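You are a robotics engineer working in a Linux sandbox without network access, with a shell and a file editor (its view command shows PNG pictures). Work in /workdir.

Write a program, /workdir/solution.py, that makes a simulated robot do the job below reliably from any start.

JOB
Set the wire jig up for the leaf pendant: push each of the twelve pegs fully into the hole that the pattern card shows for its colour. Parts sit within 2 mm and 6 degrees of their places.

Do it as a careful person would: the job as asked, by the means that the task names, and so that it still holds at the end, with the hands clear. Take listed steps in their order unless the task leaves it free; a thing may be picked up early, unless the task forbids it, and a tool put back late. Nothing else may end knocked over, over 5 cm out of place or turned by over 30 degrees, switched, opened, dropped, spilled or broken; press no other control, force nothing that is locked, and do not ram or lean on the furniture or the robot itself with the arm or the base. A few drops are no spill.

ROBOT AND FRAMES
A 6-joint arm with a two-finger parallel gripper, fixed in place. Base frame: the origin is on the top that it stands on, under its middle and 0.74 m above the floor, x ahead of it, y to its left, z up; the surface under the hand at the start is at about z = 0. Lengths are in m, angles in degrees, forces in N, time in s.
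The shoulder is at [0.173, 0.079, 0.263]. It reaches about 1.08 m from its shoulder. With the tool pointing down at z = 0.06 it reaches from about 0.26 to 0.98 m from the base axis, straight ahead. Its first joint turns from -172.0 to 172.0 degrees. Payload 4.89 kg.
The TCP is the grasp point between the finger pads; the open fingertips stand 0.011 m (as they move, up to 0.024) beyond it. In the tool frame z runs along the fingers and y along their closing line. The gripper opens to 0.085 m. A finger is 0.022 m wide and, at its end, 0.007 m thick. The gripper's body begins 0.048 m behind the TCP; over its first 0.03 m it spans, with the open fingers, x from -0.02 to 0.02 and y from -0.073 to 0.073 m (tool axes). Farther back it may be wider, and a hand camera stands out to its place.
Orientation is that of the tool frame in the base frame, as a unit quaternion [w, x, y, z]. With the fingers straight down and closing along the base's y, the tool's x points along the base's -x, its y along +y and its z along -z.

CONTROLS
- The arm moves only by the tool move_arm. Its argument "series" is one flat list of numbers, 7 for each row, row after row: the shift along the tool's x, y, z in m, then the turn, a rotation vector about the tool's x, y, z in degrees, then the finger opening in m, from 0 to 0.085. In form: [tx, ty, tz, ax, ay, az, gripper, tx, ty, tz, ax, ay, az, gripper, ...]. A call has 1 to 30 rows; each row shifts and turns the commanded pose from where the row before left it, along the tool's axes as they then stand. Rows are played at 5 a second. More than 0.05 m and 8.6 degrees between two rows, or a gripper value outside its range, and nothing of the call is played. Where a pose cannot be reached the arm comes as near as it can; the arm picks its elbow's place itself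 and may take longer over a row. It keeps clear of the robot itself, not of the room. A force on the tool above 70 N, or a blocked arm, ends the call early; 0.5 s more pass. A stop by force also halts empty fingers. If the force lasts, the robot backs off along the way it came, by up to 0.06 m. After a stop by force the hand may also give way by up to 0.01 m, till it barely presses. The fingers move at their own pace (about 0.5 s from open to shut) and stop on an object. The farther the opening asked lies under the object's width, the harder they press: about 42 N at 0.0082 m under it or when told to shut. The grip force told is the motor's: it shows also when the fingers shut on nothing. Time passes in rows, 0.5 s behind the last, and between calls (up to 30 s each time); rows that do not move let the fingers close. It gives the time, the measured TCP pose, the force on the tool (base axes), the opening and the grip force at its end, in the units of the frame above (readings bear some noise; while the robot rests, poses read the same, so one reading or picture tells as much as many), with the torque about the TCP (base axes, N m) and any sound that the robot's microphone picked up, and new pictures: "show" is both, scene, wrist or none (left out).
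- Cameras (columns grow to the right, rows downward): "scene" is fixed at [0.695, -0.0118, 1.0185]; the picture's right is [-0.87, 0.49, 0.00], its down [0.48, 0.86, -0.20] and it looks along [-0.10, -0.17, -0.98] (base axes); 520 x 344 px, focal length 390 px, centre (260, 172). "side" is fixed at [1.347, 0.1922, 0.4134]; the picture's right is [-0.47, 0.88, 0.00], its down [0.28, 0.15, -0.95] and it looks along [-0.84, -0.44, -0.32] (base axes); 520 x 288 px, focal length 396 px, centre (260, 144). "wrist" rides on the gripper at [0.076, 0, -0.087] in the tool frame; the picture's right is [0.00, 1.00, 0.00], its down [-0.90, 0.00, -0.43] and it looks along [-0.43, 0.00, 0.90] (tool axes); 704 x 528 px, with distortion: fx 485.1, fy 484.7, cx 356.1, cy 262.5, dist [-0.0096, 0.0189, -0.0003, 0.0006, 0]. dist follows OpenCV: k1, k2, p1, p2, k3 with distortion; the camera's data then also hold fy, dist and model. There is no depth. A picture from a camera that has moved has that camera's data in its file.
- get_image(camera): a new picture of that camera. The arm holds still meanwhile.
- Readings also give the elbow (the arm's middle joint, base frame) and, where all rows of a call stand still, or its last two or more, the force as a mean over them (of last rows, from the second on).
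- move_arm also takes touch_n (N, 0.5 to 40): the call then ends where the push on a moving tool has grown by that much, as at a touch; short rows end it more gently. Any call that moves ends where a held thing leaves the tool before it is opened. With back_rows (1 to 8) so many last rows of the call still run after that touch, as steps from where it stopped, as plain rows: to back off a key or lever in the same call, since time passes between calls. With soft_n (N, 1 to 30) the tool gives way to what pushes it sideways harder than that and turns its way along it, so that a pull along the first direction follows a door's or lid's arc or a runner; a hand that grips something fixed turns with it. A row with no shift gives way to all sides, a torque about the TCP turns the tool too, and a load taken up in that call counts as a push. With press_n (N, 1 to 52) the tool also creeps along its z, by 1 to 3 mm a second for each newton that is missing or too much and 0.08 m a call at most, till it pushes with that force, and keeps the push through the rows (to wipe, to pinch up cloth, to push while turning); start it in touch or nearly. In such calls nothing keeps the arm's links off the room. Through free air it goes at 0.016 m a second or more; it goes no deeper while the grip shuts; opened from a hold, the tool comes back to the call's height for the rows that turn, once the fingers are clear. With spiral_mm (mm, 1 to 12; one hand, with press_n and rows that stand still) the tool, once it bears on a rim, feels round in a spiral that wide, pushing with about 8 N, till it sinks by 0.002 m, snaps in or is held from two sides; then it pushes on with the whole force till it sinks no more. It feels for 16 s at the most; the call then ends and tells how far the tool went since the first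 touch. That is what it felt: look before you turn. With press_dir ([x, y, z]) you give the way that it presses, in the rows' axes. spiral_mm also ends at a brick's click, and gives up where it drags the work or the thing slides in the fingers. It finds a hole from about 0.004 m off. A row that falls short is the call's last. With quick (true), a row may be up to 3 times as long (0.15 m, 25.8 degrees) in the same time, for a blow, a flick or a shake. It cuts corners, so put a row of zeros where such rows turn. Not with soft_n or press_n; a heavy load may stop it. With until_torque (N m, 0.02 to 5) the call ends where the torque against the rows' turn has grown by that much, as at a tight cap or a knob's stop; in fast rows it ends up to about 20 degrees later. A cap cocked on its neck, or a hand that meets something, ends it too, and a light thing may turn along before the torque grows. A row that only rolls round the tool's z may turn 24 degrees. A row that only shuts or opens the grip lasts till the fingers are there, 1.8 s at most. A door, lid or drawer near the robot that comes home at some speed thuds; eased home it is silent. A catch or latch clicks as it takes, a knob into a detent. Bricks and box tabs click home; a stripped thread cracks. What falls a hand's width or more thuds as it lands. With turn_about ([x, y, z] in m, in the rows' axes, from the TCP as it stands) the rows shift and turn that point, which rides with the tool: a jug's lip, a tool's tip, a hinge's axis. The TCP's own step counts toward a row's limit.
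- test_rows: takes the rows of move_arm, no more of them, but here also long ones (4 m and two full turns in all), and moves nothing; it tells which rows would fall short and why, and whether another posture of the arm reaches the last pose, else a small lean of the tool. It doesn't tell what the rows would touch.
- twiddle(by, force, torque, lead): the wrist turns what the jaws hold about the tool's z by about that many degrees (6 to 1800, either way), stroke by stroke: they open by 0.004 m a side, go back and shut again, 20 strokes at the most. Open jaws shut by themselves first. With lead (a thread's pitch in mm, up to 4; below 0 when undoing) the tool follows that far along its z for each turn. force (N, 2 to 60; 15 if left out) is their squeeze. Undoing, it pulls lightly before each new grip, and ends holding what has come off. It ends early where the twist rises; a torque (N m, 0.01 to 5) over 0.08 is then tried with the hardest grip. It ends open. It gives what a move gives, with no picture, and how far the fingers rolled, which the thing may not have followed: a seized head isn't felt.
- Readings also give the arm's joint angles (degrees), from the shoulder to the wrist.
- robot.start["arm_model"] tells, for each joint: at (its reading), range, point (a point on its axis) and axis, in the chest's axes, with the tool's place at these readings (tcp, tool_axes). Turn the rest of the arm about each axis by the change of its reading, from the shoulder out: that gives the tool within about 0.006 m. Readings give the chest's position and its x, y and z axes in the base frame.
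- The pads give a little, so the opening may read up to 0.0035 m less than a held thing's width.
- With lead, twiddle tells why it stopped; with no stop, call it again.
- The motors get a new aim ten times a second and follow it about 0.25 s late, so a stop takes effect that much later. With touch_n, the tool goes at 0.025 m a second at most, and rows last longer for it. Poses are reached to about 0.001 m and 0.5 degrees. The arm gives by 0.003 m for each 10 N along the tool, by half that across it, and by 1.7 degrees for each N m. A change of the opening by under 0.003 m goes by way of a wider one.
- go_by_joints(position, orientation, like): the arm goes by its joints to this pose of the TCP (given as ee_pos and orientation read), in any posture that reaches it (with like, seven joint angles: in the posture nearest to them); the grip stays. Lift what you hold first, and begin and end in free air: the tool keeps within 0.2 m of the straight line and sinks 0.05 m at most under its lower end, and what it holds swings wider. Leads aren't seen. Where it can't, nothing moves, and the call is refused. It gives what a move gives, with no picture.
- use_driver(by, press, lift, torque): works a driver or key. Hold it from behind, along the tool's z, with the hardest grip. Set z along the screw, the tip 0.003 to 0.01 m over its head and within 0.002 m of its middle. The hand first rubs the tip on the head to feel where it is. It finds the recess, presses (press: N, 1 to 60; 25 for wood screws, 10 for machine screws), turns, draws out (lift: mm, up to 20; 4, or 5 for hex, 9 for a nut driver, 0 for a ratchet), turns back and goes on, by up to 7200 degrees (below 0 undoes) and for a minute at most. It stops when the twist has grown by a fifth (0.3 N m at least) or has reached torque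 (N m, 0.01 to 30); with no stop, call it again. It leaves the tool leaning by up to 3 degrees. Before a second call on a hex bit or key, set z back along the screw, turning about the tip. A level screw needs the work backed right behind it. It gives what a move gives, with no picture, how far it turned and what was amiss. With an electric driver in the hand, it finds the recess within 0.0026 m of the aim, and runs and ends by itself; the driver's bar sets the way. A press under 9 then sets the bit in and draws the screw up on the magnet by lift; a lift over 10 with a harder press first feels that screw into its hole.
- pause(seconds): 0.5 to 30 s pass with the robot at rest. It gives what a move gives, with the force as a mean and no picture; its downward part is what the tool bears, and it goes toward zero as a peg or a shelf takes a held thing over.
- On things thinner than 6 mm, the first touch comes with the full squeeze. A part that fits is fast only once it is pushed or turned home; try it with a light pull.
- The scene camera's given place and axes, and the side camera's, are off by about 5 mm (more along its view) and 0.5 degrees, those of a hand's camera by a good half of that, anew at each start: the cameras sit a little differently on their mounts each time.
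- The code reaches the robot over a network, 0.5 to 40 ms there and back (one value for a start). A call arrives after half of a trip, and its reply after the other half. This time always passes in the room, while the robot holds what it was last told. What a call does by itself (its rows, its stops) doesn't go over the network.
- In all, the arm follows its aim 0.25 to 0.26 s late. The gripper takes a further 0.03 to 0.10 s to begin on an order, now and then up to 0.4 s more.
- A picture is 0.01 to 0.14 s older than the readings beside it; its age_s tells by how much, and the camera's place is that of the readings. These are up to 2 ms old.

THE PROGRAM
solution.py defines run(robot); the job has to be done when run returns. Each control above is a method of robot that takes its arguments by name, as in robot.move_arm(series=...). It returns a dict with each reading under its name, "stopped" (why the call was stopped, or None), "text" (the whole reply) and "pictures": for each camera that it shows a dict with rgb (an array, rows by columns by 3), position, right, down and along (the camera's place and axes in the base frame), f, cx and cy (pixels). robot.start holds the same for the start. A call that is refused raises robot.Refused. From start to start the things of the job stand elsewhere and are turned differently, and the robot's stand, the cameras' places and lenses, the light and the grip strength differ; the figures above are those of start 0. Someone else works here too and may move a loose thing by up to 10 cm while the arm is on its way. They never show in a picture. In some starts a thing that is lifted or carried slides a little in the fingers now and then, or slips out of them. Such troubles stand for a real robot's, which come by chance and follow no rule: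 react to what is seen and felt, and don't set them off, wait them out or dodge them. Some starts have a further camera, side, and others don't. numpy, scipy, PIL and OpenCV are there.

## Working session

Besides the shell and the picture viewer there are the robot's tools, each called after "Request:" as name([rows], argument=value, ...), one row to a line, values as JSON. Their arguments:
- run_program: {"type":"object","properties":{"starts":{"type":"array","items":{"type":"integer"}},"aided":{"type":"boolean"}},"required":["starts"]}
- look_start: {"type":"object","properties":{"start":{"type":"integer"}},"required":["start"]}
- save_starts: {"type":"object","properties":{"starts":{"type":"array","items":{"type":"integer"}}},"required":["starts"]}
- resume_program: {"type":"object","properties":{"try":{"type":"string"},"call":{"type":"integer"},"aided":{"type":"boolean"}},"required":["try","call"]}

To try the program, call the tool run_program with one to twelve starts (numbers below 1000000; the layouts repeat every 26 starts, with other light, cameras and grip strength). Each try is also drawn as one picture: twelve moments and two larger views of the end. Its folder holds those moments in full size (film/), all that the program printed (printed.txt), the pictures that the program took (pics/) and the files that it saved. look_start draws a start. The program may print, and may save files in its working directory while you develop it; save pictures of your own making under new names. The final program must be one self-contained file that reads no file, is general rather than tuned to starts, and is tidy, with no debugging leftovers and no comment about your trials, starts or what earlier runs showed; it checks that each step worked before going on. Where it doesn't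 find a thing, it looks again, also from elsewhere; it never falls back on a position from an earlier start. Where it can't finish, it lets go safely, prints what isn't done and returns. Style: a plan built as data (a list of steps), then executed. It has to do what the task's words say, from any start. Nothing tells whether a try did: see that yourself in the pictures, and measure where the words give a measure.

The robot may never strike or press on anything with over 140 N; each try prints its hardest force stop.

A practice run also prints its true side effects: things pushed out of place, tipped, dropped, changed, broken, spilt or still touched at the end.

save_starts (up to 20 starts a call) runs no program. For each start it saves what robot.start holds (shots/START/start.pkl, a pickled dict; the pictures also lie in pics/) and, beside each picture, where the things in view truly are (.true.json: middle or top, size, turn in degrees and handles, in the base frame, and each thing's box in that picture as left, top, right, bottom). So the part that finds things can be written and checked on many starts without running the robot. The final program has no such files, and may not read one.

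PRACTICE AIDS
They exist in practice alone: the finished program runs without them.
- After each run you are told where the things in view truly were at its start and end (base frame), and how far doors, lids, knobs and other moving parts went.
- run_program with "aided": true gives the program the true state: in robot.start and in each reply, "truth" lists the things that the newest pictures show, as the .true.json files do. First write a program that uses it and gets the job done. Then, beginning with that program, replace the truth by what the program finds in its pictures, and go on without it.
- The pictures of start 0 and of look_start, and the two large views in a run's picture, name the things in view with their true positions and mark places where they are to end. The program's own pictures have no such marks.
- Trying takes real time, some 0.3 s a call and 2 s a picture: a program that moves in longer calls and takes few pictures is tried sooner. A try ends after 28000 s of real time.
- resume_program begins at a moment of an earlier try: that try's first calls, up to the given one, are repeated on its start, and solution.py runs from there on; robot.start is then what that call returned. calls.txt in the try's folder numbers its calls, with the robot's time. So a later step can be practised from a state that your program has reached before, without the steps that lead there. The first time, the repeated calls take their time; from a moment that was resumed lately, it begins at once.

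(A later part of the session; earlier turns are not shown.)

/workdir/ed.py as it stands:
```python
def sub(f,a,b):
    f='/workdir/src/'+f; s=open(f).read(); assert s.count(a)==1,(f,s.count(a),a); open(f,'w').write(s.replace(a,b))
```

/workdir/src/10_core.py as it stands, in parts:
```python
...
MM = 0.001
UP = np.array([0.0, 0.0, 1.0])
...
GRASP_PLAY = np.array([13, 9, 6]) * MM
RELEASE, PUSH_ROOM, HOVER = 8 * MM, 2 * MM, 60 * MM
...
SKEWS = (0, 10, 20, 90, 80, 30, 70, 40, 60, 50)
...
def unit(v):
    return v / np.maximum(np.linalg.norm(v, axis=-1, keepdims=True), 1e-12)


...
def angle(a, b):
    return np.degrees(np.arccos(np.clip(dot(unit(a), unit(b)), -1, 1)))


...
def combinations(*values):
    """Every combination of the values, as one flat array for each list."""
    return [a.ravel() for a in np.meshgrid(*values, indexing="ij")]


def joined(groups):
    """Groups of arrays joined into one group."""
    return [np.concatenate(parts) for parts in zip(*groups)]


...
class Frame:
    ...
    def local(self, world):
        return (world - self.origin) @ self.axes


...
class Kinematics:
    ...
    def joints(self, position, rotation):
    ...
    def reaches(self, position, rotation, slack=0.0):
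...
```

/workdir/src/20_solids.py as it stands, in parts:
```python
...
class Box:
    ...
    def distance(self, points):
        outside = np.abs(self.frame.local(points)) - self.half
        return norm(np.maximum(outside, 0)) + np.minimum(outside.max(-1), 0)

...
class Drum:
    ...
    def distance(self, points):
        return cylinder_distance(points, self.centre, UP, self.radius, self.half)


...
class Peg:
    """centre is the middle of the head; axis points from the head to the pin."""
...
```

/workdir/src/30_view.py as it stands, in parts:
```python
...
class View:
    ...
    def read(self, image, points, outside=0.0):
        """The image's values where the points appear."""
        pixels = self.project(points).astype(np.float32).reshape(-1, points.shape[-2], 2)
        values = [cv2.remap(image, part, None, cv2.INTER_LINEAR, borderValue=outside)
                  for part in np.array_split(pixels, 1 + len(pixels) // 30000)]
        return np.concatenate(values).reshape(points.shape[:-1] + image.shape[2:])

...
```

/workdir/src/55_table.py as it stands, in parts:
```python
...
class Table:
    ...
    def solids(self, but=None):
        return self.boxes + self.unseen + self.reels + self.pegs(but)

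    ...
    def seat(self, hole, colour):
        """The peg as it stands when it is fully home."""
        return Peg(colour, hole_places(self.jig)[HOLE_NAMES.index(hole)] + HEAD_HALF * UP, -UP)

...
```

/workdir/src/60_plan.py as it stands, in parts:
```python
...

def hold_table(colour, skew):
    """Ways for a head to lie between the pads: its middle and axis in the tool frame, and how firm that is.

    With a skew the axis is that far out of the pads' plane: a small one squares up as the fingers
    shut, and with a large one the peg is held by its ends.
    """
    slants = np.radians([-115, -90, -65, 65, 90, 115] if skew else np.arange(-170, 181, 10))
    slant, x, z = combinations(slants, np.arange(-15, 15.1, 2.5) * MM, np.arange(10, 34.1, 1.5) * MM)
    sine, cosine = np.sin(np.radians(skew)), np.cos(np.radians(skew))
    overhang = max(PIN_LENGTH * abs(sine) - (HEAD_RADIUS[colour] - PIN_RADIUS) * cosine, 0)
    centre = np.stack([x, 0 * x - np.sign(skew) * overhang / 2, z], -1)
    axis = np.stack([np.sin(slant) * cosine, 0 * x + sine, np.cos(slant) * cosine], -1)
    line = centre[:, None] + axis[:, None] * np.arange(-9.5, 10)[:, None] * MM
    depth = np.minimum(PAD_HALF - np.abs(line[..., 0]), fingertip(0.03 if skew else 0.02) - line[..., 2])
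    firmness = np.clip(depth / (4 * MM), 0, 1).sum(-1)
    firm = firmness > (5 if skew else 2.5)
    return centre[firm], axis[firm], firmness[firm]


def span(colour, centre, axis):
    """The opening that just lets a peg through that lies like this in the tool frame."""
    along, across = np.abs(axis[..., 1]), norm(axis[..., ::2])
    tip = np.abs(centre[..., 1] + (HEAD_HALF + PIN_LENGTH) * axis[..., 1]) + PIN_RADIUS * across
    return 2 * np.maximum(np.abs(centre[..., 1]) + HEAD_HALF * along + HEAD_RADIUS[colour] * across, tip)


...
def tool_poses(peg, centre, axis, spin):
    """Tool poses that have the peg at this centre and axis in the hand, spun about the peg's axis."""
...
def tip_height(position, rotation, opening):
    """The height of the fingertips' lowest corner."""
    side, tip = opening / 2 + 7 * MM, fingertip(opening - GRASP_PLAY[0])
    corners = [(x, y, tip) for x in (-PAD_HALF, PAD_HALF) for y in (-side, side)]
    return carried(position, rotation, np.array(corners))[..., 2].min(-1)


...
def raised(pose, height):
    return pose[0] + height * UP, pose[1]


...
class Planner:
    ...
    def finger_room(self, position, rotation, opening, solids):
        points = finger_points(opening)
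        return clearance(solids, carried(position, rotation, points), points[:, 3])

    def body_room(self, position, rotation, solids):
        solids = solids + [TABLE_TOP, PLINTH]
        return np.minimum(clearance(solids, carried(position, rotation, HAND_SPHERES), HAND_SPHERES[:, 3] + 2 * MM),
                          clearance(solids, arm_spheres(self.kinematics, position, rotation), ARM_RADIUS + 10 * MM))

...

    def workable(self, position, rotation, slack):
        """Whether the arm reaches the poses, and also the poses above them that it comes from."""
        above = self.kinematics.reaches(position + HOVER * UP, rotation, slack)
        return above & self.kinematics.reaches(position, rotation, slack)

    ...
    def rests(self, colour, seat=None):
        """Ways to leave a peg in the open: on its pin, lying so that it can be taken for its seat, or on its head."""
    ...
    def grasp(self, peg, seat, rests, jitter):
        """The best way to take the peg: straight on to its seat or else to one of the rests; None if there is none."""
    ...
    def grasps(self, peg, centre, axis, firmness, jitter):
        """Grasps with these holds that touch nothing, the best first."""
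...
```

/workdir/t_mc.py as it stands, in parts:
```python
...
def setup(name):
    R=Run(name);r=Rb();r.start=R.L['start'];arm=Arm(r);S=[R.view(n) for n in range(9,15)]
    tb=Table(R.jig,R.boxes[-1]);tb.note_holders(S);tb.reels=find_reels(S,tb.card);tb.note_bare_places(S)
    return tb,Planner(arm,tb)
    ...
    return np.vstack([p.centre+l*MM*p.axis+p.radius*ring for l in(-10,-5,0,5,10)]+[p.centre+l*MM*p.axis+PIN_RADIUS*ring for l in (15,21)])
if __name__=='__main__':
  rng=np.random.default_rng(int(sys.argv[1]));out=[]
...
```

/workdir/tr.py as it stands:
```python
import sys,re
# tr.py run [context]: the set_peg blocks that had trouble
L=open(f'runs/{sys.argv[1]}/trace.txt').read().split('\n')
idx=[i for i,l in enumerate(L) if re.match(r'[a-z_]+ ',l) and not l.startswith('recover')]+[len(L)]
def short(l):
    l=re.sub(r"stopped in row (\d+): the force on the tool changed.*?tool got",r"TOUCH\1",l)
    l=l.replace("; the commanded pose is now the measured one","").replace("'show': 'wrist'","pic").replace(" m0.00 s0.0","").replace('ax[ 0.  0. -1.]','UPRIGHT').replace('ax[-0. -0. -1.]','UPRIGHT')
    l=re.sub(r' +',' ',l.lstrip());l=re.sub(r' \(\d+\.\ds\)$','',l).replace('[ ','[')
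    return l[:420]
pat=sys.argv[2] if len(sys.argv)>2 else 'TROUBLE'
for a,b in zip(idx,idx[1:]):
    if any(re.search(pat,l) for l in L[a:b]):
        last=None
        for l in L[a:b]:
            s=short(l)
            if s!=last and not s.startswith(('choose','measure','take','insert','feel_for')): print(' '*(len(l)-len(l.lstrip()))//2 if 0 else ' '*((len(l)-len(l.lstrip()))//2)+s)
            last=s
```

Request:
run_program(starts=[34,55,56,57,61,62,65,66,68,69], aided=true)

```text
start 34: the program ran to its end; ended at 474 s after 225 calls; force stops 0; side effects: none; picture: runs/018_start34/film.png
truly, at the start (base frame, m): green jig peg middle [0.538, -0.809, 0.016], turned -28.0 degrees; blue jig peg middle [0.14, -0.609, 0.016], turned 80.0 degrees; blue jig peg middle [0.366, -0.679, 0.011], turned 53.0 degrees; red jig peg middle [0.379, -0.639, 0.016], turned 115.0 degrees; red jig peg middle [0.178, -0.568, 0.016], turned 19.0 degrees; red jig peg middle [0.176, -0.472, 0.016], turned -159.0 degrees; red jig peg middle [0.287, -0.859, 0.016], turned 40.0 degrees; yellow jig peg middle [0.318, -0.58, 0.016], turned -80.0 degrees; yellow jig peg middle [0.401, -0.675, 0.016], turned -15.0 degrees; yellow jig peg middle [0.103, -0.435, 0.016], turned 139.0 degrees; yellow jig peg middle [0.327, -0.648, 0.006], turned 51.0 degrees; peg holder middle [0.113, -0.544, 0.011], turned 135.0 degrees; pattern card middle [0.095, -0.872, 0.133], turned 139.0 degrees; red wire reel middle [0.021, -0.346, 0.015], turned 175.0 degrees; blue wire reel middle [-0.042, -0.41, 0.015], turned 135.0 degrees; peg holder middle [0.389, -0.82, 0.011], turned 135.0 degrees
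truly, at the end (base frame, m): green jig peg middle [0.218, -0.708, 0.032], turned -51.0 degrees; blue jig peg middle [0.241, -0.753, 0.032], turned 42.0 degrees; blue jig peg middle [0.174, -0.685, 0.032], turned 64.0 degrees; red jig peg middle [0.276, -0.719, 0.032], turned 108.0 degrees; red jig peg middle [0.241, -0.64, 0.032], turned 42.0 degrees; red jig peg middle [0.208, -0.651, 0.032], turned -160.0 degrees; red jig peg middle [0.287, -0.685, 0.032], turned 40.0 degrees; yellow jig peg middle [0.252, -0.674, 0.032], turned -88.0 degrees; yellow jig peg middle [0.275, -0.765, 0.032], turned -83.0 degrees; yellow jig peg middle [0.185, -0.742, 0.032], turned 161.0 degrees; yellow jig peg middle [0.275, -0.651, 0.032], turned 142.0 degrees; yellow jig peg middle [0.162, -0.651, 0.032], turned -119.0 degrees; peg holder middle [0.113, -0.544, 0.011], turned 135.0 degrees; peg holder middle [0.389, -0.82, 0.011], turned 135.0 degrees; pattern card middle [0.095, -0.872, 0.133], turned 139.0 degrees
All 12 pegs are home.

start 55: the program ran to its end; ended at 575 s after 258 calls; force stops 0; side effects: none; picture: runs/018_start55/film.png
truly, at the start (base frame, m): green jig peg middle [0.407, -0.654, 0.016], turned 148.0 degrees; blue jig peg middle [0.025, -0.535, 0.016], turned 144.0 degrees; blue jig peg middle [0.48, -0.715, 0.016], turned 123.0 degrees; red jig peg middle [0.327, -0.933, 0.016], turned 5.0 degrees; red jig peg middle [0.127, -0.462, 0.016], turned 119.0 degrees; red jig peg middle [0.228, -0.502, 0.008], turned -53.0 degrees; red jig peg middle [0.327, -0.568, 0.016], turned 90.0 degrees; yellow jig peg middle [0.483, -0.79, 0.016], turned 136.0 degrees; yellow jig peg middle [0.367, -0.961, 0.006], turned -49.0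 degrees; yellow jig peg middle [0.114, -0.699, 0.016], turned 33.0 degrees; yellow jig peg middle [0.231, -0.479, 0.016], turned -7.0 degrees; yellow jig peg middle [0.223, -0.858, 0.016], turned 92.0 degrees
truly, at the end (base frame, m): green jig peg middle [0.254, -0.743, 0.032], turned 133.0 degrees; blue jig peg middle [0.276, -0.789, 0.032], turned -171.0 degrees; blue jig peg middle [0.209, -0.721, 0.032], turned 63.0 degrees; red jig peg middle [0.242, -0.687, 0.032], turned -3.0 degrees; red jig peg middle [0.322, -0.721, 0.032], turned 165.0 degrees; red jig peg middle [0.276, -0.675, 0.032], turned 126.0 degrees; red jig peg middle [0.311, -0.754, 0.032], turned 83.0 degrees; yellow jig peg middle [0.288, -0.709, 0.032], turned 121.0 degrees; yellow jig peg middle [0.367, -0.961, 0.006], turned -49.0 degrees; yellow jig peg middle [0.311, -0.687, 0.032], turned 25.0 degrees; yellow jig peg middle [0.22, -0.777, 0.032], turned 9.0 degrees; yellow jig peg middle [0.31, -0.8, 0.032], turned 40.0 degrees; peg holder middle [0.159, -0.57, 0.011], turned 124.0 degrees; peg holder middle [0.435, -0.883, 0.011], turned 131.0 degrees; pattern card middle [0.091, -0.907, 0.133], turned 135.0 degrees
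set peg L6 yellow: the fingers cannot get at the yellow peg
set peg L6 yellow: the fingers cannot get at the yellow peg
set peg L6 yellow: the fingers cannot get at the yellow peg
set peg L6 yellow: the fingers cannot get at the yellow peg
set peg L6 yellow: the fingers cannot get at the yellow peg
set peg L6 yellow: the fingers cannot get at the yellow peg
set peg L6 yellow: the fingers cannot get at the yellow peg
set peg L6 yellow: the fingers cannot get at the yellow peg
Not done: yellow in L6.

start 56: the program ran to its end; ended at 609 s after 266 calls; force stops 0; side effects: none; picture: runs/018_start56/film.png
truly, at the start (base frame, m): green jig peg middle [0.914, 0.359, 0.015], turned -82.0 degrees; blue jig peg middle [0.541, 0.204, 0.011], turned -45.0 degrees; blue jig peg middle [0.566, 0.27, 0.011], turned -125.0 degrees; red jig peg middle [0.743, 0.117, 0.008], turned -136.0 degrees; red jig peg middle [0.442, 0.18, 0.016], turned -30.0 degrees; red jig peg middle [0.575, 0.173, 0.008], turned -41.0 degrees; red jig peg middle [0.921, 0.313, 0.016], turned 80.0 degrees; yellow jig peg middle [0.845, 0.487, 0.016], turned -17.0 degrees; yellow jig peg middle [0.757, 0.159, 0.016], turned 38.0 degrees; yellow jig peg middle [0.483, 0.021, 0.016], turned 114.0 degrees; yellow jig peg middle [0.822, 0.218, 0.016], turned -4.0 degrees; yellow jig peg middle [0.682, 0.072, 0.016], turned 49.0 degrees; peg holder middle [0.544, 0.113, 0.011], turned -135.0 degrees; pattern card middle [0.869, 0.065, 0.133], turned -137.0 degrees; peg holder middle [0.794, 0.411, 0.011], turned -152.0 degrees
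truly, at the end (base frame, m): green jig peg middle [0.708, 0.218, 0.032], turned -58.0 degrees; blue jig peg middle [0.753, 0.241, 0.032], turned -67.0 degrees; blue jig peg middle [0.685, 0.173, 0.032], turned 47.0 degrees; red jig peg middle [0.685, 0.287, 0.032], turned -80.0 degrees; red jig peg middle [0.652, 0.207, 0.032], turned -31.0 degrees; red jig peg middle [0.64, 0.241, 0.032], turned 72.0 degrees; red jig peg middle [0.719, 0.275, 0.032], turned 81.0 degrees; yellow jig peg middle [0.765, 0.275, 0.032], turned -17.0 degrees; yellow jig peg middle [0.651, 0.275, 0.032], turned -143.0 degrees; yellow jig peg middle [0.651, 0.162, 0.032], turned 114.0 degrees; yellow jig peg middle [0.742, 0.185, 0.032], turned -4.0 degrees; yellow jig peg middle [0.674, 0.252, 0.032], turned 64.0 degrees; peg holder middle [0.794, 0.411, 0.011], turned -152.0 degrees; peg holder middle [0.544, 0.113, 0.011], turned -135.0 degrees; pattern card middle [0.869, 0.065, 0.133], turned -137.0 degrees
set peg F9 yellow: the yellow peg slipped out of the fingers
All 12 pegs are home.

start 57: the program ran to its end; ended at 437 s after 206 calls; force stops 0; side effects: none; picture: runs/018_start57/film.png
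truly, at the start (base frame, m): green jig peg middle [0.572, -0.673, 0.016], turned -90.0 degrees; blue jig peg middle [0.413, -0.564, 0.016], turned -112.0 degrees; blue jig peg middle [0.339, -0.45, 0.011], turned 123.0 degrees; red jig peg middle [0.38, -0.859, 0.016], turned -36.0 degrees; red jig peg middle [0.29, -0.785, 0.016], turned 173.0 degrees; red jig peg middle [0.105, -0.536, 0.016], turned 73.0 degrees; red jig peg middle [0.462, -0.598, 0.008], turned -44.0 degrees; yellow jig peg middle [0.462, -0.886, 0.016], turned 135.0 degrees; yellow jig peg middle [0.214, -0.704, 0.016], turned -161.0 degrees; yellow jig peg middle [0.408, -0.515, 0.016], turned -65.0 degrees; yellow jig peg middle [0.125, -0.387, 0.016], turned -76.0 degrees; peg holder middle [0.184, -0.474, 0.011], turned 135.0 degrees; red wire reel middle [0.092, -0.276, 0.015], turned 175.0 degrees; blue wire reel middle [0.028, -0.339, 0.015], turned 135.0 degrees
truly, at the end (base frame, m): green jig peg middle [0.289, -0.637, 0.032], turned -112.0 degrees; blue jig peg middle [0.312, -0.682, 0.032], turned -112.0 degrees; blue jig peg middle [0.244, -0.614, 0.032], turned -179.0 degrees; red jig peg middle [0.346, -0.648, 0.032], turned -36.0 degrees; red jig peg middle [0.357, -0.615, 0.032], turned 159.0 degrees; red jig peg middle [0.278, -0.58, 0.032], turned 88.0 degrees; red jig peg middle [0.312, -0.569, 0.032], turned 162.0 degrees; yellow jig peg middle [0.233, -0.58, 0.032], turned 15.0 degrees; yellow jig peg middle [0.255, -0.671, 0.032], turned -161.0 degrees; yellow jig peg middle [0.324, -0.603, 0.032], turned -73.0 degrees; yellow jig peg middle [0.346, -0.694, 0.032], turned 107.0 degrees; yellow jig peg middle [0.346, -0.58, 0.032], turned -31.0 degrees; peg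 holder middle [0.184, -0.474, 0.011], turned 135.0 degrees; peg holder middle [0.46, -0.749, 0.011], turned 135.0 degrees; pattern card middle [0.129, -0.802, 0.133], turned 135.0 degrees
All 12 pegs are home.

start 61: the program ran to its end; ended at 522 s after 240 calls; force stops 0; side effects: none; picture: runs/018_start61/film.png
truly, at the start (base frame, m): green jig peg middle [0.258, -0.452, 0.016], turned 170.0 degrees; blue jig peg middle [-0.019, -0.483, 0.016], turned -21.0 degrees; blue jig peg middle [0.42, -0.783, 0.016], turned -96.0 degrees; red jig peg middle [0.478, -0.655, 0.016], turned -1.0 degrees; red jig peg middle [-0.009, -0.54, 0.016], turned -15.0 degrees; red jig peg middle [0.304, -0.49, 0.016], turned 121.0 degrees; red jig peg middle [0.031, -0.545, 0.008], turned 63.0 degrees; yellow jig peg middle [0.429, -0.625, 0.016], turned 125.0 degrees; yellow jig peg middle [0.391, -0.612, 0.016], turned 2.0 degrees; yellow jig peg middle [0.355, -0.571, 0.016], turned -142.0 degrees; yellow jig peg middle [0.136, -0.688, 0.006], turned -45.0 degrees; yellow jig peg middle [0.192, -0.746, 0.016], turned -4.0 degrees; peg holder middle [0.354, -0.714, 0.011], turned 135.0 degrees
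truly, at the end (base frame, m): green jig peg middle [0.183, -0.602, 0.032], turned 162.0 degrees; blue jig peg middle [0.138, -0.579, 0.032], turned -23.0 degrees; blue jig peg middle [0.206, -0.647, 0.032], turned -111.0 degrees; red jig peg middle [0.251, -0.579, 0.032], turned -1.0 degrees; red jig peg middle [0.172, -0.545, 0.032], turned 9.0 degrees; red jig peg middle [0.24, -0.613, 0.032], turned 113.0 degrees; red jig peg middle [0.206, -0.534, 0.032], turned 114.0 degrees; yellow jig peg middle [0.24, -0.545, 0.032], turned 140.0 degrees; yellow jig peg middle [0.15, -0.636, 0.032], turned -20.0 degrees; yellow jig peg middle [0.217, -0.567, 0.032], turned -157.0 degrees; yellow jig peg middle [0.127, -0.545, 0.032], turned -95.0 degrees; yellow jig peg middle [0.24, -0.658, 0.032], turned -57.0 degrees; peg holder middle [0.354, -0.714, 0.011], turned 135.0 degrees; peg holder middle [0.069, -0.442, 0.011], turned 135.0 degrees; pattern card middle [0.039, -0.775, 0.133], turned 136.0 degrees
set peg L6 yellow: the yellow peg slipped out of the fingers
All 12 pegs are home.

start 62: the program ran to its end; ended at 432 s after 205 calls; force stops 0; side effects: none; picture: runs/018_start62/film.png
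truly, at the start (base frame, m): green jig peg middle [0.775, -0.33, 0.015], turned -117.0 degrees; blue jig peg middle [0.405, -0.083, 0.016], turned -11.0 degrees; blue jig peg middle [0.904, -0.209, 0.016], turned 162.0 degrees; red jig peg middle [0.588, -0.063, 0.016], turned 80.0 degrees; red jig peg middle [0.299, -0.294, 0.016], turned 116.0 degrees; red jig peg middle [0.435, -0.303, 0.016], turned -21.0 degrees; red jig peg middle [0.742, -0.085, 0.016], turned 174.0 degrees; yellow jig peg middle [0.544, -0.119, 0.006], turned -1.0 degrees; yellow jig peg middle [0.642, -0.332, 0.016], turned -6.0 degrees; yellow jig peg middle [0.572, -0.337, 0.016], turned -14.0 degrees; yellow jig peg middle [0.619, -0.114, 0.016], turned -124.0 degrees; peg holder middle [0.415, -0.205, 0.011], turned -180.0 degrees; red wire reel middle [0.21, -0.13, 0.015], turned -140.0 degrees
truly, at the end (base frame, m): green jig peg middle [0.605, -0.246, 0.032], turned 126.0 degrees; blue jig peg middle [0.653, -0.262, 0.032], turned -10.0 degrees; blue jig peg middle [0.557, -0.262, 0.032], turned 72.0 degrees; red jig peg middle [0.573, -0.182, 0.032], turned 95.0 degrees; red jig peg middle [0.653, -0.214, 0.032], turned 154.0 degrees; red jig peg middle [0.637, -0.182, 0.032], turned -50.0 degrees; red jig peg middle [0.557, -0.214, 0.032], turned 152.0 degrees; yellow jig peg middle [0.525, -0.246, 0.032], turned -47.0 degrees; yellow jig peg middle [0.685, -0.246, 0.032], turned -73.0 degrees; yellow jig peg middle [0.605, -0.198, 0.032], turned 176.0 degrees; yellow jig peg middle [0.605, -0.294, 0.032], turned -7.0 degrees; yellow jig peg middle [0.605, -0.166, 0.032], turned -139.0 degrees; peg holder middle [0.415, -0.205, 0.011], turned -180.0 degrees; peg holder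 middle [0.805, -0.205, 0.011], turned -180.0 degrees; pattern card middle [0.635, -0.474, 0.133], turned -178.0 degrees
All 12 pegs are home.

start 65: the program ran to its end; ended at 451 s after 211 calls; force stops 0; side effects: none; picture: runs/018_start65/film.png
truly, at the start (base frame, m): green jig peg middle [0.521, -0.664, 0.016], turned -163.0 degrees; blue jig peg middle [0.182, -0.669, 0.016], turned -48.0 degrees; blue jig peg middle [0.558, -0.695, 0.016], turned 118.0 degrees; red jig peg middle [0.6, -0.774, 0.016], turned 45.0 degrees; red jig peg middle [0.094, -0.521, 0.016], turned 131.0 degrees; red jig peg middle [0.451, -0.543, 0.016], turned -38.0 degrees; red jig peg middle [0.257, -0.724, 0.016], turned 139.0 degrees; yellow jig peg middle [0.602, -0.71, 0.016], turned 176.0 degrees; yellow jig peg middle [0.491, -0.932, 0.016], turned -108.0 degrees; yellow jig peg middle [0.405, -0.579, 0.016], turned -96.0 degrees; yellow jig peg middle [0.339, -0.448, 0.016], turned 82.0 degrees; green wire reel middle [0.0, -0.438, 0.015], turned 155.0 degrees; blue wire reel middle [0.064, -0.375, 0.015], turned 135.0 degrees; felt washer middle [-0.06, -0.364, 0.004], turned -45.0 degrees; peg holder middle [0.219, -0.509, 0.011], turned 135.0 degrees; felt washer middle [0.0, -0.304, 0.004], turned -45.0 degrees
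truly, at the end (base frame, m): green jig peg middle [0.325, -0.672, 0.032], turned -179.0 degrees; blue jig peg middle [0.279, -0.65, 0.032], turned -48.0 degrees; blue jig peg middle [0.347, -0.718, 0.032], turned 103.0 degrees; red jig peg middle [0.347, -0.605, 0.032], turned 53.0 degrees; red jig peg middle [0.314, -0.616, 0.032], turned 154.0 degrees; red jig peg middle [0.381, -0.683, 0.032], turned -46.0 degrees; red jig peg middle [0.393, -0.65, 0.032], turned 124.0 degrees; yellow jig peg middle [0.381, -0.616, 0.032], turned -109.0 degrees; yellow jig peg middle [0.381, -0.729, 0.032], turned -62.0 degrees; yellow jig peg middle [0.291, -0.707, 0.032], turned -111.0 degrees; yellow jig peg middle [0.268, -0.616, 0.032], turned -49.0 degrees; yellow jig peg middle [0.359, -0.638, 0.032], turned 66.0 degrees; peg holder middle [0.219, -0.509, 0.011], turned 135.0 degrees; peg holder middle [0.495, -0.785, 0.011], turned 135.0 degrees; pattern card middle [0.158, -0.831, 0.133], turned 133.0 degrees
All 12 pegs are home.

start 66: the program ran to its end; ended at 444 s after 203 calls; force stops 0; side effects: none; picture: runs/018_start66/film.png
truly, at the start (base frame, m): green jig peg middle [0.941, -0.164, 0.016], turned 46.0 degrees; blue jig peg middle [0.315, -0.266, 0.016], turned 100.0 degrees; blue jig peg middle [0.875, -0.336, 0.016], turned -1.0 degrees; red jig peg middle [0.893, -0.086, 0.016], turned -142.0 degrees; red jig peg middle [0.425, -0.115, 0.016], turned 147.0 degrees; red jig peg middle [0.778, -0.334, 0.016], turned -72.0 degrees; red jig peg middle [0.748, -0.075, 0.016], turned -64.0 degrees; yellow jig peg middle [0.586, -0.063, 0.016], turned -36.0 degrees; yellow jig peg middle [0.678, -0.098, 0.016], turned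 114.0 degrees; yellow jig peg middle [0.465, -0.113, 0.016], turned -22.0 degrees; yellow jig peg middle [0.461, -0.066, 0.016], turned 96.0 degrees; yellow jig peg middle [0.649, -0.112, 0.016], turned -64.0 degrees
truly, at the end (base frame, m): green jig peg middle [0.655, -0.246, 0.032], turned 31.0 degrees; blue jig peg middle [0.607, -0.262, 0.032], turned -178.0 degrees; blue jig peg middle [0.703, -0.262, 0.032], turned 44.0 degrees; red jig peg middle [0.687, -0.182, 0.032], turned 180.0 degrees; red jig peg middle [0.703, -0.214, 0.032], turned 154.0 degrees; red jig peg middle [0.623, -0.182, 0.032], turned -87.0 degrees; red jig peg middle [0.607, -0.214, 0.032], turned -79.0 degrees; yellow jig peg middle [0.735, -0.246, 0.032], turned -118.0 degrees; yellow jig peg middle [0.655, -0.166, 0.032], turned 130.0 degrees; yellow jig peg middle [0.575, -0.246, 0.032], turned -14.0 degrees; yellow jig peg middle [0.655, -0.198, 0.032], turned 51.0 degrees; yellow jig peg middle [0.655, -0.294, 0.032], turned -79.0 degrees; peg holder middle [0.855, -0.205, 0.011], turned -180.0 degrees; peg holder middle [0.417, -0.264, 0.011], turned -179.0 degrees; pattern card middle [0.703, -0.467, 0.133], turned -179.0 degrees
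All 12 pegs are home.

start 68: the program ran to its end; ended at 401 s after 190 calls; force stops 0; side effects: none; picture: runs/018_start68/film.png
truly, at the start (base frame, m): green jig peg middle [0.789, -0.063, 0.016], turned 65.0 degrees; blue jig peg middle [0.614, -0.072, 0.016], turned 156.0 degrees; blue jig peg middle [0.833, -0.251, 0.016], turned 107.0 degrees; red jig peg middle [0.592, -0.344, 0.016], turned 150.0 degrees; red jig peg middle [0.63, -0.334, 0.016], turned 155.0 degrees; red jig peg middle [0.389, -0.336, 0.016], turned 20.0 degrees; red jig peg middle [0.822, -0.179, 0.016], turned 140.0 degrees; yellow jig peg middle [0.532, -0.088, 0.016], turned -90.0 degrees; yellow jig peg middle [0.441, -0.073, 0.016], turned -93.0 degrees; yellow jig peg middle [0.682, -0.073, 0.016], turned 155.0 degrees; yellow jig peg middle [0.309, -0.094, 0.016], turned 24.0 degrees; yellow jig peg middle [0.301, -0.142, 0.016], turned -81.0 degrees; peg holder middle [0.365, -0.205, 0.011], turned -180.0 degrees; pattern card middle [0.553, -0.471, 0.133], turned -179.0 degrees; green wire reel middle [0.16, -0.31, 0.015], turned -160.0 degrees; blue wire reel middle [0.16, -0.22, 0.015], turned 180.0 degrees
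truly, at the end (base frame, m): green jig peg middle [0.555, -0.246, 0.032], turned 42.0 degrees; blue jig peg middle [0.507, -0.262, 0.032], turned 141.0 degrees; blue jig peg middle [0.603, -0.262, 0.032], turned 92.0 degrees; red jig peg middle [0.587, -0.182, 0.032], turned 164.0 degrees; red jig peg middle [0.523, -0.182, 0.032], turned -175.0 degrees; red jig peg middle [0.507, -0.214, 0.032], turned 42.0 degrees; red jig peg middle [0.603, -0.214, 0.032], turned 125.0 degrees; yellow jig peg middle [0.555, -0.166, 0.032], turned -180.0 degrees; yellow jig peg middle [0.475, -0.246, 0.032], turned -92.0 degrees; yellow jig peg middle [0.555, -0.198, 0.032], turned 139.0 degrees; yellow jig peg middle [0.635, -0.246, 0.032], turned 32.0 degrees; yellow jig peg middle [0.555, -0.294, 0.032], turned -36.0 degrees; peg holder middle [0.365, -0.205, 0.011], turned -180.0 degrees; peg holder middle [0.755, -0.205, 0.011], turned -180.0 degrees; pattern card middle [0.553, -0.471, 0.133], turned -179.0 degrees
All 12 pegs are home.

start 69: the program ran to its end; ended at 483 s after 215 calls; force stops 0; side effects: none; picture: runs/018_start69/film.png
truly, at the start (base frame, m): green jig peg middle [0.245, -0.783, 0.016], turned 55.0 degrees; blue jig peg middle [0.238, -0.457, 0.016], turned 21.0 degrees; blue jig peg middle [0.52, -0.783, 0.016], turned -161.0 degrees; red jig peg middle [0.419, -0.632, 0.016], turned -166.0 degrees; red jig peg middle [0.174, -0.387, 0.016], turned -132.0 degrees; red jig peg middle [0.154, -0.7, 0.016], turned -159.0 degrees; red jig peg middle [0.459, -0.844, 0.016], turned 28.0 degrees; yellow jig peg middle [0.435, -0.876, 0.016], turned 140.0 degrees; yellow jig peg middle [0.361, -0.857, 0.016], turned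 -40.0 degrees; yellow jig peg middle [0.232, -0.519, 0.016], turned 144.0 degrees; yellow jig peg middle [0.05, -0.58, 0.016], turned -56.0 degrees; yellow jig peg middle [0.094, -0.457, 0.016], turned -73.0 degrees; peg holder middle [0.149, -0.521, 0.011], turned 131.0 degrees; blue wire reel middle [-0.007, -0.375, 0.015], turned 135.0 degrees; red wire reel middle [0.057, -0.311, 0.015], turned 175.0 degrees; green wire reel middle [-0.071, -0.438, 0.015], turned 155.0 degrees
truly, at the end (base frame, m): green jig peg middle [0.254, -0.673, 0.032], turned 55.0 degrees; blue jig peg middle [0.277, -0.718, 0.032], turned 69.0 degrees; blue jig peg middle [0.209, -0.649, 0.032], turned -154.0 degrees; red jig peg middle [0.311, -0.684, 0.032], turned -174.0 degrees; red jig peg middle [0.243, -0.616, 0.032], turned -124.0 degrees; red jig peg middle [0.277, -0.605, 0.032], turned -129.0 degrees; red jig peg middle [0.322, -0.65, 0.032], turned 66.0 degrees; yellow jig peg middle [0.22, -0.706, 0.032], turned 180.0 degrees; yellow jig peg middle [0.311, -0.729, 0.032], turned -92.0 degrees; yellow jig peg middle [0.198, -0.616, 0.032], turned 117.0 degrees; yellow jig peg middle [0.311, -0.616, 0.032], turned -176.0 degrees; yellow jig peg middle [0.288, -0.638, 0.032], turned -43.0 degrees; peg holder middle [0.149, -0.521, 0.011], turned 131.0 degrees; peg holder middle [0.425, -0.785, 0.011], turned 135.0 degrees; pattern card middle [0.112, -0.858, 0.133], turned 135.0 degrees
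set peg C7 blue: the blue peg slipped out of the fingers
All 12 pegs are home.
```

```bash
cd /workdir && python3 tr.py 018_start55 | cut -c1-220 | head -14; echo; python3 tr.py 011_start3 'yellow \[3[67].* -9[56]' | cut -c1-220 | head -40; cat dev.py
```

```text
set_peg 0 L6 yellow
 = <yellow [362.2 -964.4 6. ] ax[0.75 0.66 0. ] m0.16 s2.0>
  #188 t381 rows17 {pic} [266.5 -906.8 75.1] w85.1 F [-0.7, -0.1, -0.1] 
  #189 t382 rows6 {pic} [397.7 -939.5 133.7] w85.1 F [-0.6, 0.2, 0.2] 
  note_pegs = [<yellow [362.6 -964.2 6. ] ax[0.76 0.65 0. ] m0.11 s2.0>]
 = <yellow [362.6 -964.2 6. ] ax[0.76 0.65 0. ] m0.11 s2.0>
 TROUBLE the fingers cannot get at the yellow peg
recover 
 #190 t384 rows2 [397.5 -939.6 133.8] w85.1 F [-0.3, 0.0, 0.7] 
set_peg 1 L6 yellow
 = <yellow [362.6 -964.2 6. ] ax[0.76 0.65 0. ] m0.11 s2.0>
  #191 t386 rows6 {pic} [266.1 -905.2 76.2] w85.1 F [-0.5, -0.3, 0.0] 
  #192 t387 rows6 {pic} [400.2 -937.6 129.4] w85.1 F [0.0, -0.4, -0.1] 
  note_pegs = [<yellow [362.7 -964.3 6. ] ax[0.75 0.66 0. ] m0.16 s2.0>]

import pickle,json,time,sys,glob,os
exec(''.join(open(f).read() for f in sorted(glob.glob('/workdir/src/[0-9]*.py'))))
np.set_printoptions(suppress=True,linewidth=200,precision=3)
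def sheet(ims,out,cols,sc=1):
    ims=[cv2.resize(np.clip(i,0,255).astype(np.uint8),None,fx=sc,fy=sc,interpolation=cv2.INTER_CUBIC if sc>1 else cv2.INTER_AREA) if sc!=1 else np.clip(i,0,255).astype(np.uint8) for i in ims]
    H=max(i.shape[0] for i in ims);W=max(i.shape[1] for i in ims);rows=(len(ims)+cols-1)//cols
    M=np.zeros((rows*H,cols*W,3),np.uint8)
    for k,i in enumerate(ims): M[k//cols*H:k//cols*H+i.shape[0],k%cols*W:k%cols*W+i.shape[1]]=i if i.ndim==3 else i[...,None]
    cv2.imwrite(out,M[:,:,::-1])
def crop(im,px,h):
    return cv2.getRectSubPix(im,(2*h,2*h),(float(px[0]),float(px[1])))
STARTS=[2,3,4,6,12,16,22,25]
def load(s):
    L=pickle.load(open(f'/workdir/runs/007_start{s}/log.pkl','rb'))
    o,y,m=pickle.load(open('/workdir/cal.pkl','rb'))[s]
    jig=Frame.level(o[0],o[1],y); items=[];T={};opt=measure_optics([r for t,r in L if t=='survey'][5]['pictures']['wrist'],jig,m)
    for t,r in L:
        if t=='cal': continue
        for x in r['truth']: T[(x['name'],tuple(x['centre']))]=x
        if t=='start': continue
        v=HandView(r['pictures']['wrist'],0.085,opt);items.append((t,v))
    return jig,m,items,list(T.values())
def world(s):
    jig,m,items,T=load(s)
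    S=[v for t,v in items if t=='survey']
    card,pat=read_card([v for t,v in items if t=='card'][0],jig)
    boxes=[Box.spanning(jig,[*PLATE[0],0],[*PLATE[1],PLATE_TOP]),Box.spanning(jig,[*BOARD[0],0],[*BOARD[1],BOARD_TOP]),card]+find_holders(S,jig)
    return jig,items,[x for x in T if 'jig peg' in x['name']],boxes
def draw(v,pegs):
    im=np.ascontiguousarray(v.rgb.astype(np.uint8))
    for p in pegs:
        for q in v.project(outline(p.centre,p.axis,p.radius,v.camera.origin)): cv2.circle(im,(int(q[0]*16),int(q[1]*16)),12,(255,255,255),-1,cv2.LINE_AA,4)
        q=v.project(p.tip);cv2.circle(im,(int(q[0]*16),int(q[1]*16)),32,(255,0,255),-1,cv2.LINE_AA,4)
    return im
def compare(p,T):
    c=p.centre+5.5*MM*p.axis
    x=min([x for x in T if p.colour in x['name']],key=lambda x:norm(np.array(x['centre'])-c))
    return x,(c-x['centre'])*1000,p.tilt-x['tilt']
from PIL import Image
class Run:
    def __init__(s,name):
        s.dir=f'/workdir/runs/{name}';s.L=L=pickle.load(open(s.dir+'/log.pkl','rb'))
        s.jig=Frame.level(*L['jig'][0][:2],L['jig'][1]);s.opt=Optics(*L['optics'])
        s.boxes=[Box(Frame(o,a),h) for o,a,h in L['boxes']]
        s.files=dict(zip([n for n,m in L['meta'].items() if 'wrist' in m],[f for f in sorted(glob.glob(s.dir+'/pics/*_wrist.png'),key=lambda f:int(os.path.basename(f).split('_')[0])) if not f.endswith('/000_wrist.png')]))
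    def view(s,n):
        p=dict(s.L['meta'][n]['wrist']);p['rgb']=np.array(Image.open(s.files[n]).convert('RGB'))
        return HandView(p,s.L['width'][n] or 0.085,s.opt)
```

```bash
cd /workdir && grep -n -E 'yellow \[ *3[567][0-9.]* +-9[567]' runs/011_start3/trace.txt | head -5; n=$(grep -n -E '^  = <yellow \[ *3[567][0-9.]* +-9[567]' runs/011_start3/trace.txt | tail -1 | cut -d: -f1); sed -n "${n},+22p" runs/011_start3/trace.txt | cut -c1-190; cat > t_far.py <<'E'
exec(open('t_mc.py').read().split("if __name__")[0])
tb,pl=setup('018_start55')
p=Peg('yellow',np.array([362.6,-964.2,6])*MM,unit(np.array([.76,.65,0])));tb.loose=[p];seat=tb.seat('L6','yellow')
k=pl.kinematics
print(k.ranges, tb.jig.local(p.centre), [h.distance(p.centre) for h in tb.holders],[u.distance(p.centre) for u in tb.unseen])
for skew in SKEWS:
    c,a,f=joined(hold_table('yellow',w) for w in {skew,-skew})
    hold,spin=combinations(np.arange(len(c)),np.arange(0,360,15))
    P,R=tool_poses(p,c[hold],a[hold],spin);op=span('yellow',c,a).max()+GRASP_PLAY[2]
    lean=angle(R[...,2],-UP);low=tip_height(P,R,op+7*MM)
    m=(lean<65)&(low>0.7*MM);P,R,lean=P[m],R[m],lean[m]
    w=pl.workable(P,R,2);w0=k.reaches(P,R,-3)
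    fr=pl.finger_room(P[w0],R[w0],op,tb.solids(p))>1.2*MM;br=pl.body_room(P[w0],R[w0],tb.solids(p))>1.2*MM
    print(skew,len(P),'workable',w.sum(),'reach',w0.sum(),'fingers',fr.sum(),'body',br.sum(),'both',(fr&br).sum(),'all',(fr&br&w[w0]).sum(),(fr&br&w[w0]&(lean[w0]<56)).sum(),np.unique(lean[w0][fr&br].round()))
    g=list(itertools.islice(pl.grasps(p,c,a,f,0),3));print('   ',len(g))
E
python3 t_far.py
```

```text
18:  note_pegs = [<green [ 406.9 -654.1   21. ] ax[ 0.  0. -1.] m0.36 s2.0> <blue [ 480.3 -715.    21. ] ax[ 0.  0. -1.] m0.17 s2.0> <blue [  25.4 -534.5   21. ] ax[ 0.  0. -1.] m0.39 s2.6> <red [ 327.3 -932.5   21. ] ax[ 0.  0. -1.] m0.29 s3.0> <red [ 327.5 -568.    21. ] ax[ 0.  0. -1.] m0.25 s2.0> <red [ 232.4 -498.9    8. ] ax[-0.79 -0.61 -0.  ] m0.27 s1.9> <red [ 123.2 -464.6   10. ] ax[-0. -0.  1.] m0.33 s1.3> <yellow [ 113.9 -699.4   21. ] ax[ 0.  0. -1.] m0.25 s4.0> <yellow [ 482.9 -790.2   21. ] ax[ 0.  0. -1.] m0.10 s2.0> <yellow [ 222.7 -857.6   21. ] ax[ 0.  0. -1.] m0.31 s3.0> <yellow [ 230.9 -479.5   21. ] ax[ 0.  0. -1.] m0.17 s2.0> <yellow [ 362.1 -963.6    9.9] ax[-0.55 -0.59 -0.59] m0.28 s3.0 PIN?>] (3.0s)
121:    note_pegs = [<red [ 327.1 -932.7   21. ] ax[ 0.  0. -1.] m0.02 s2.0> <yellow [ 362.3 -964.8    6. ] ax[0.75 0.66 0.  ] m0.16 s2.0>] (0.3s)
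404:  = <yellow [ 362.3 -964.8    6. ] ax[0.75 0.66 0.  ] m0.16 s2.0> (0.0s)
405:  measure  <yellow [ 362.3 -964.8    6. ] ax[0.75 0.66 0.  ] m0.16 s2.0>
408:    note_pegs = [<yellow [ 362.5 -964.2    6. ] ax[0.76 0.65 0.  ] m0.16 s2.0>] (0.2s)
  = <yellow [ 362.5 -964.2    6. ] ax[0.76 0.65 0.  ] m0.16 s2.0> (0.4s)
  grasp = <grasp lean 40 open 34 direct False at [ 362.7 -963.6   26.3] <yellow [-12.5  -0.   16. ] ax[-0.77 -0.   -0.64] m0.00 s0.0>> (0.3s)
  take  <yellow [ 362.5 -964.2    6. ] ax[0.76 0.65 0.  ] m0.16 s2.0> <grasp lean 40 open 34 direct False at [ 362.7 -963.6   26.3] <yellow [-12.5  -0.   16. ] ax[-0.77 -0.   -0.64] m0.00 s0
    #191 t403 rows30  [ 371.4 -943.9   85. ] w34.4 F [1.4, 0.4, 0.0]   
    #192 t405 rows9 {'show': 'wrist'} [ 362.6 -963.4   86.3] w34.4 F [0.8, 0.2, 0.2]   
    refit = <yellow [ 363.2 -963.9    6. ] ax[0.76 0.65 0.  ] m0.18 s1.0> (0.0s)
    #193 t409 rows17 {'show': 'wrist', 'touch_n': 5} [ 363.1 -962.    26.4] w34.4 F [-0.3, -0.5, 0.0]   
    refit = <yellow [ 363.3 -963.7    6. ] ax[0.76 0.65 0.  ] m0.20 s1.0> (0.0s)
    #194 t410 rows3 {'show': 'wrist', 'touch_n': 5} [ 362.7 -963.    26.6] w34.4 F [-0.3, -0.1, 0.1]   
    refit = <yellow [ 363.2 -964.1    6. ] ax[0.76 0.65 0.  ] m0.20 s1.0> (0.0s)
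    #195 t412 rows2  [ 362.7 -963.    26.6] w12.2 F [0.1, -0.3, 1.0]   
    #196 t413 rows4  [ 363.3 -962.1   87.5] w12.2 F [-0.2, 0.8, 0.7]   
  set_down 
    #197 t416 rows15  [ 406.6 -662.8   87. ] w12.2 F [0.1, -0.7, -0.7]   
    #198 t419 rows6 {'touch_n': 3} [ 406.1 -662.5   42.6] w12.2 F [0.2, -0.6, -0.6]   
    #199 t422 rows15 {'touch_n': 3} [ 407.  -663.5   26.7] w12.2 F [0.0, 0.8, 0.3] stopped in row 12: the force on the tool changed by as much as was asked; the commanded pose now lies on th
    #200 t423 rows2  [ 407.  -663.5   26.7] w20.6 F [-0.1, 0.1, 0.0]   
    #201 t424 rows4  [ 407.1 -663.9   87.1] w20.6 F [0.3, -0.2, -0.1]   
  = <yellow [ 406.9 -661.4    6. ] ax[ 0.87 -0.5   0.  ] m0.00 s0.0> (0.2s)
  measure  <yellow [ 406.9 -661.4    6. ] ax[ 0.87 -0.5   0.  ] m0.00 s0.0>
    #202 t427 rows8 {'show': 'wrist'} [ 466.6 -615.4  116.6] w85.4 F [0.5, -0.2, -0.2]   
    #203 t428 rows6 {'show': 'wrist'} [ 361.2 -720.4  117.6] w85.4 F [0.1, 0.0, 0.0]   
    note_pegs = [<yellow [ 409.2 -668.2    6. ] ax[ 0.83 -0.56 -0.  ] m0.08 s2.0>] (0.3s)
[[-170.  170.]
 [ -95.  112.]
 [   2.  164.]
 [ -66.  273.]
 [-170.  170.]
 [-175.  175.]] [-0.233  0.095  0.006] [np.float64(0.3955940683692346), np.float64(0.03207060570397598)] [np.float64(0.6638806357258492), np.float64(0.19822469950691743), np.float64(0.20531133796354295)]
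0 326 workable 0 reach 0 fingers 0 body 0 both 0 all 0 0 []
    0
10 108 workable 0 reach 0 fingers 0 body 0 both 0 all 0 0 []
    0
20 108 workable 0 reach 0 fingers 0 body 0 both 0 all 0 0 []
    0
90 684 workable 108 reach 108 fingers 0 body 54 both 0 all 0 0 []
    0
80 352 workable 29 reach 32 fingers 0 body 27 both 0 all 0 0 []
    0
30 108 workable 0 reach 0 fingers 0 body 0 both 0 all 0 0 []
    0
70 180 workable 6 reach 6 fingers 0 body 6 both 0 all 0 0 []
    0
40 124 workable 0 reach 0 fingers 0 body 0 both 0 all 0 0 []
    0
60 140 workable 5 reach 5 fingers 0 body 5 both 0 all 0 0 []
    0
50 140 workable 3 reach 4 fingers 0 body 4 both 0 all 0 0 []
    0
```

```bash
cd /workdir && python3 - <<'E'
from ed import sub
sub('60_plan.py','''    slants = np.radians([-115, -90, -65, 65, 90, 115] if skew else np.arange(-170, 181, 10))
''','''    slants = np.radians(np.outer([-1, 1], [42, 52, 65, 90, 115, 128, 138]) if skew else np.arange(-170, 181, 10)).ravel()
''')
E
python3 t_far.py; cat >> t_far.py <<'E'
t0=time.time();g=pl.grasp(p,seat,pl.rests('yellow',seat),0);print(g,time.time()-t0,k.joints(*g.pose),k.joints(*raised(g.pose,HOVER)))
E
python3 t_far.py | tail -4
```

```text
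[[-170.  170.]
 [ -95.  112.]
 [   2.  164.]
 [ -66.  273.]
 [-170.  170.]
 [-175.  175.]] [-0.233  0.095  0.006] [np.float64(0.3955940683692346), np.float64(0.03207060570397598)] [np.float64(0.6638806357258492), np.float64(0.19822469950691743), np.float64(0.20531133796354295)]
0 326 workable 0 reach 0 fingers 0 body 0 both 0 all 0 0 []
    0
10 108 workable 0 reach 0 fingers 0 body 0 both 0 all 0 0 []
    0
20 108 workable 0 reach 0 fingers 0 body 0 both 0 all 0 0 []
    0
90 1596 workable 252 reach 252 fingers 0 body 126 both 0 all 0 0 []
    0
80 580 workable 90 reach 95 fingers 0 body 56 both 0 all 0 0 []
    0
30 108 workable 0 reach 0 fingers 0 body 0 both 0 all 0 0 []
    0
70 264 workable 34 reach 34 fingers 0 body 6 both 0 all 0 0 []
    0
40 140 workable 3 reach 4 fingers 0 body 3 both 0 all 0 0 []
    0
60 188 workable 15 reach 15 fingers 0 body 9 both 0 all 0 0 []
    0
50 172 workable 7 reach 8 fingers 0 body 6 both 0 all 0 0 []
    0
60 188 workable 15 reach 15 fingers 0 body 9 both 0 all 0 0 []
    0
50 172 workable 7 reach 8 fingers 0 body 6 both 0 all 0 0 []
    0Traceback (most recent call last):
  File "/workdir/t_far.py", line 16, in <module>
    t0=time.time();g=pl.grasp(p,seat,pl.rests('yellow',seat),0);print(g,time.time()-t0,k.joints(*g.pose),k.joints(*raised(g.pose,HOVER)))
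                                                                                                 ^^^^^^
AttributeError: 'NoneType' object has no attribute 'pose'
```

```bash
cd /workdir && cat > t_far.py <<'E'
exec(open('t_mc.py').read().split("if __name__")[0])
tb,pl=setup('018_start55')
p=Peg('yellow',np.array([362.6,-964.2,6])*MM,unit(np.array([.76,.65,0])));tb.loose=[p];seat=tb.seat('L6','yellow')
k=pl.kinematics
src=open('src/60_plan.py').read()
f=src[src.index('def hold_table'):src.index('def span')].replace('(5 if skew else 2.5)','2').replace('15.1, 2.5','15.1, 1.25').replace('34.1, 1.5','34.1, 0.75')
exec(f)
for skew in (0,10,20,30,40,50,60,70):
    c,a,f=joined(hold_table('yellow',w) for w in {skew,-skew})
    hold,spin=combinations(np.arange(len(c)),np.arange(0,360,7.5))
    P,R=tool_poses(p,c[hold],a[hold],spin);op=span('yellow',c,a).max()+GRASP_PLAY[2]
    lean=angle(R[...,2],-UP);low=tip_height(P,R,op+7*MM)
    m=(lean<60)&(low>0.7*MM);P,R,lean,hold,low=P[m],R[m],lean[m],hold[m],low[m]
    w=pl.workable(P,R,2);P,R,lean,hold,low=P[w],R[w],lean[w],hold[w],low[w]
    ok=(pl.finger_room(P,R,op,tb.solids(p))>1.2*MM)&(pl.body_room(P,R,tb.solids(p))>1.2*MM)
    print(skew,m.sum(),w.sum(),ok.sum())
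    for i in np.flatnonzero(ok)[np.argsort(-f[hold[ok]])][:4]: print('   ',f[hold[i]].round(1),c[hold[i]]*1000,angle(a[hold[i]],UP).round(),'lean',lean[i].round(),'low',(low[i]*1000).round(1),k.joints(P[i],R[i]).round())
E
python3 t_far.py
```

```text
0 1608 0 0
10 1448 0 0
20 1428 22 0
30 1556 124 20
    4.2 [-11.25    1.234  17.5  ] 122.0 lean 38.0 low 1.1 [ -75.   89.   18.  139.  110. -152.]
    4.2 [11.25  -1.234 17.5  ] 122.0 lean 38.0 low 1.1 [-75.  89.  18. 139. 110.  28.]
    3.6 [12.5   -1.234 16.75 ] 122.0 lean 38.0 low 1.3 [-75.  89.  17. 139. 110.  28.]
    3.6 [-12.5     1.234  16.75 ] 122.0 lean 38.0 low 1.3 [ -75.   89.   17.  139.  110. -152.]
40 1764 119 8
    2.3 [12.5   -2.195 18.25 ] 118.0 lean 38.0 low 2.7 [-77.  85.  26. 147. 104.  18.]
    2.3 [-12.5     2.195  18.25 ] 118.0 lean 38.0 low 2.7 [ -77.   85.   26.  147.  104. -162.]
    2.2 [-12.5     2.195  19.75 ] 109.0 lean 30.0 low 0.9 [ -79.   85.   22.  137.   95. -160.]
    2.2 [12.5   -2.195 19.75 ] 109.0 lean 30.0 low 0.9 [-79.  85.  22. 137.  95.  20.]
50 2144 118 5
    3.5 [10.    -3.088 20.5  ] 106.0 lean 31.0 low 0.9 [-80.  83.  27. 141.  91.  10.]
    3.5 [11.25  -3.088 19.75 ] 106.0 lean 31.0 low 0.9 [-80.  83.  27. 141.  91.  10.]
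    3.0 [12.5   -3.088 19.   ] 106.0 lean 31.0 low 0.8 [-80.  83.  26. 140.  91.  10.]
    2.4 [11.25  -3.088 20.5  ] 106.0 lean 31.0 low 1.5 [-80.  83.  27. 141.  91.  10.]
60 2644 264 0
70 3666 539 0
```

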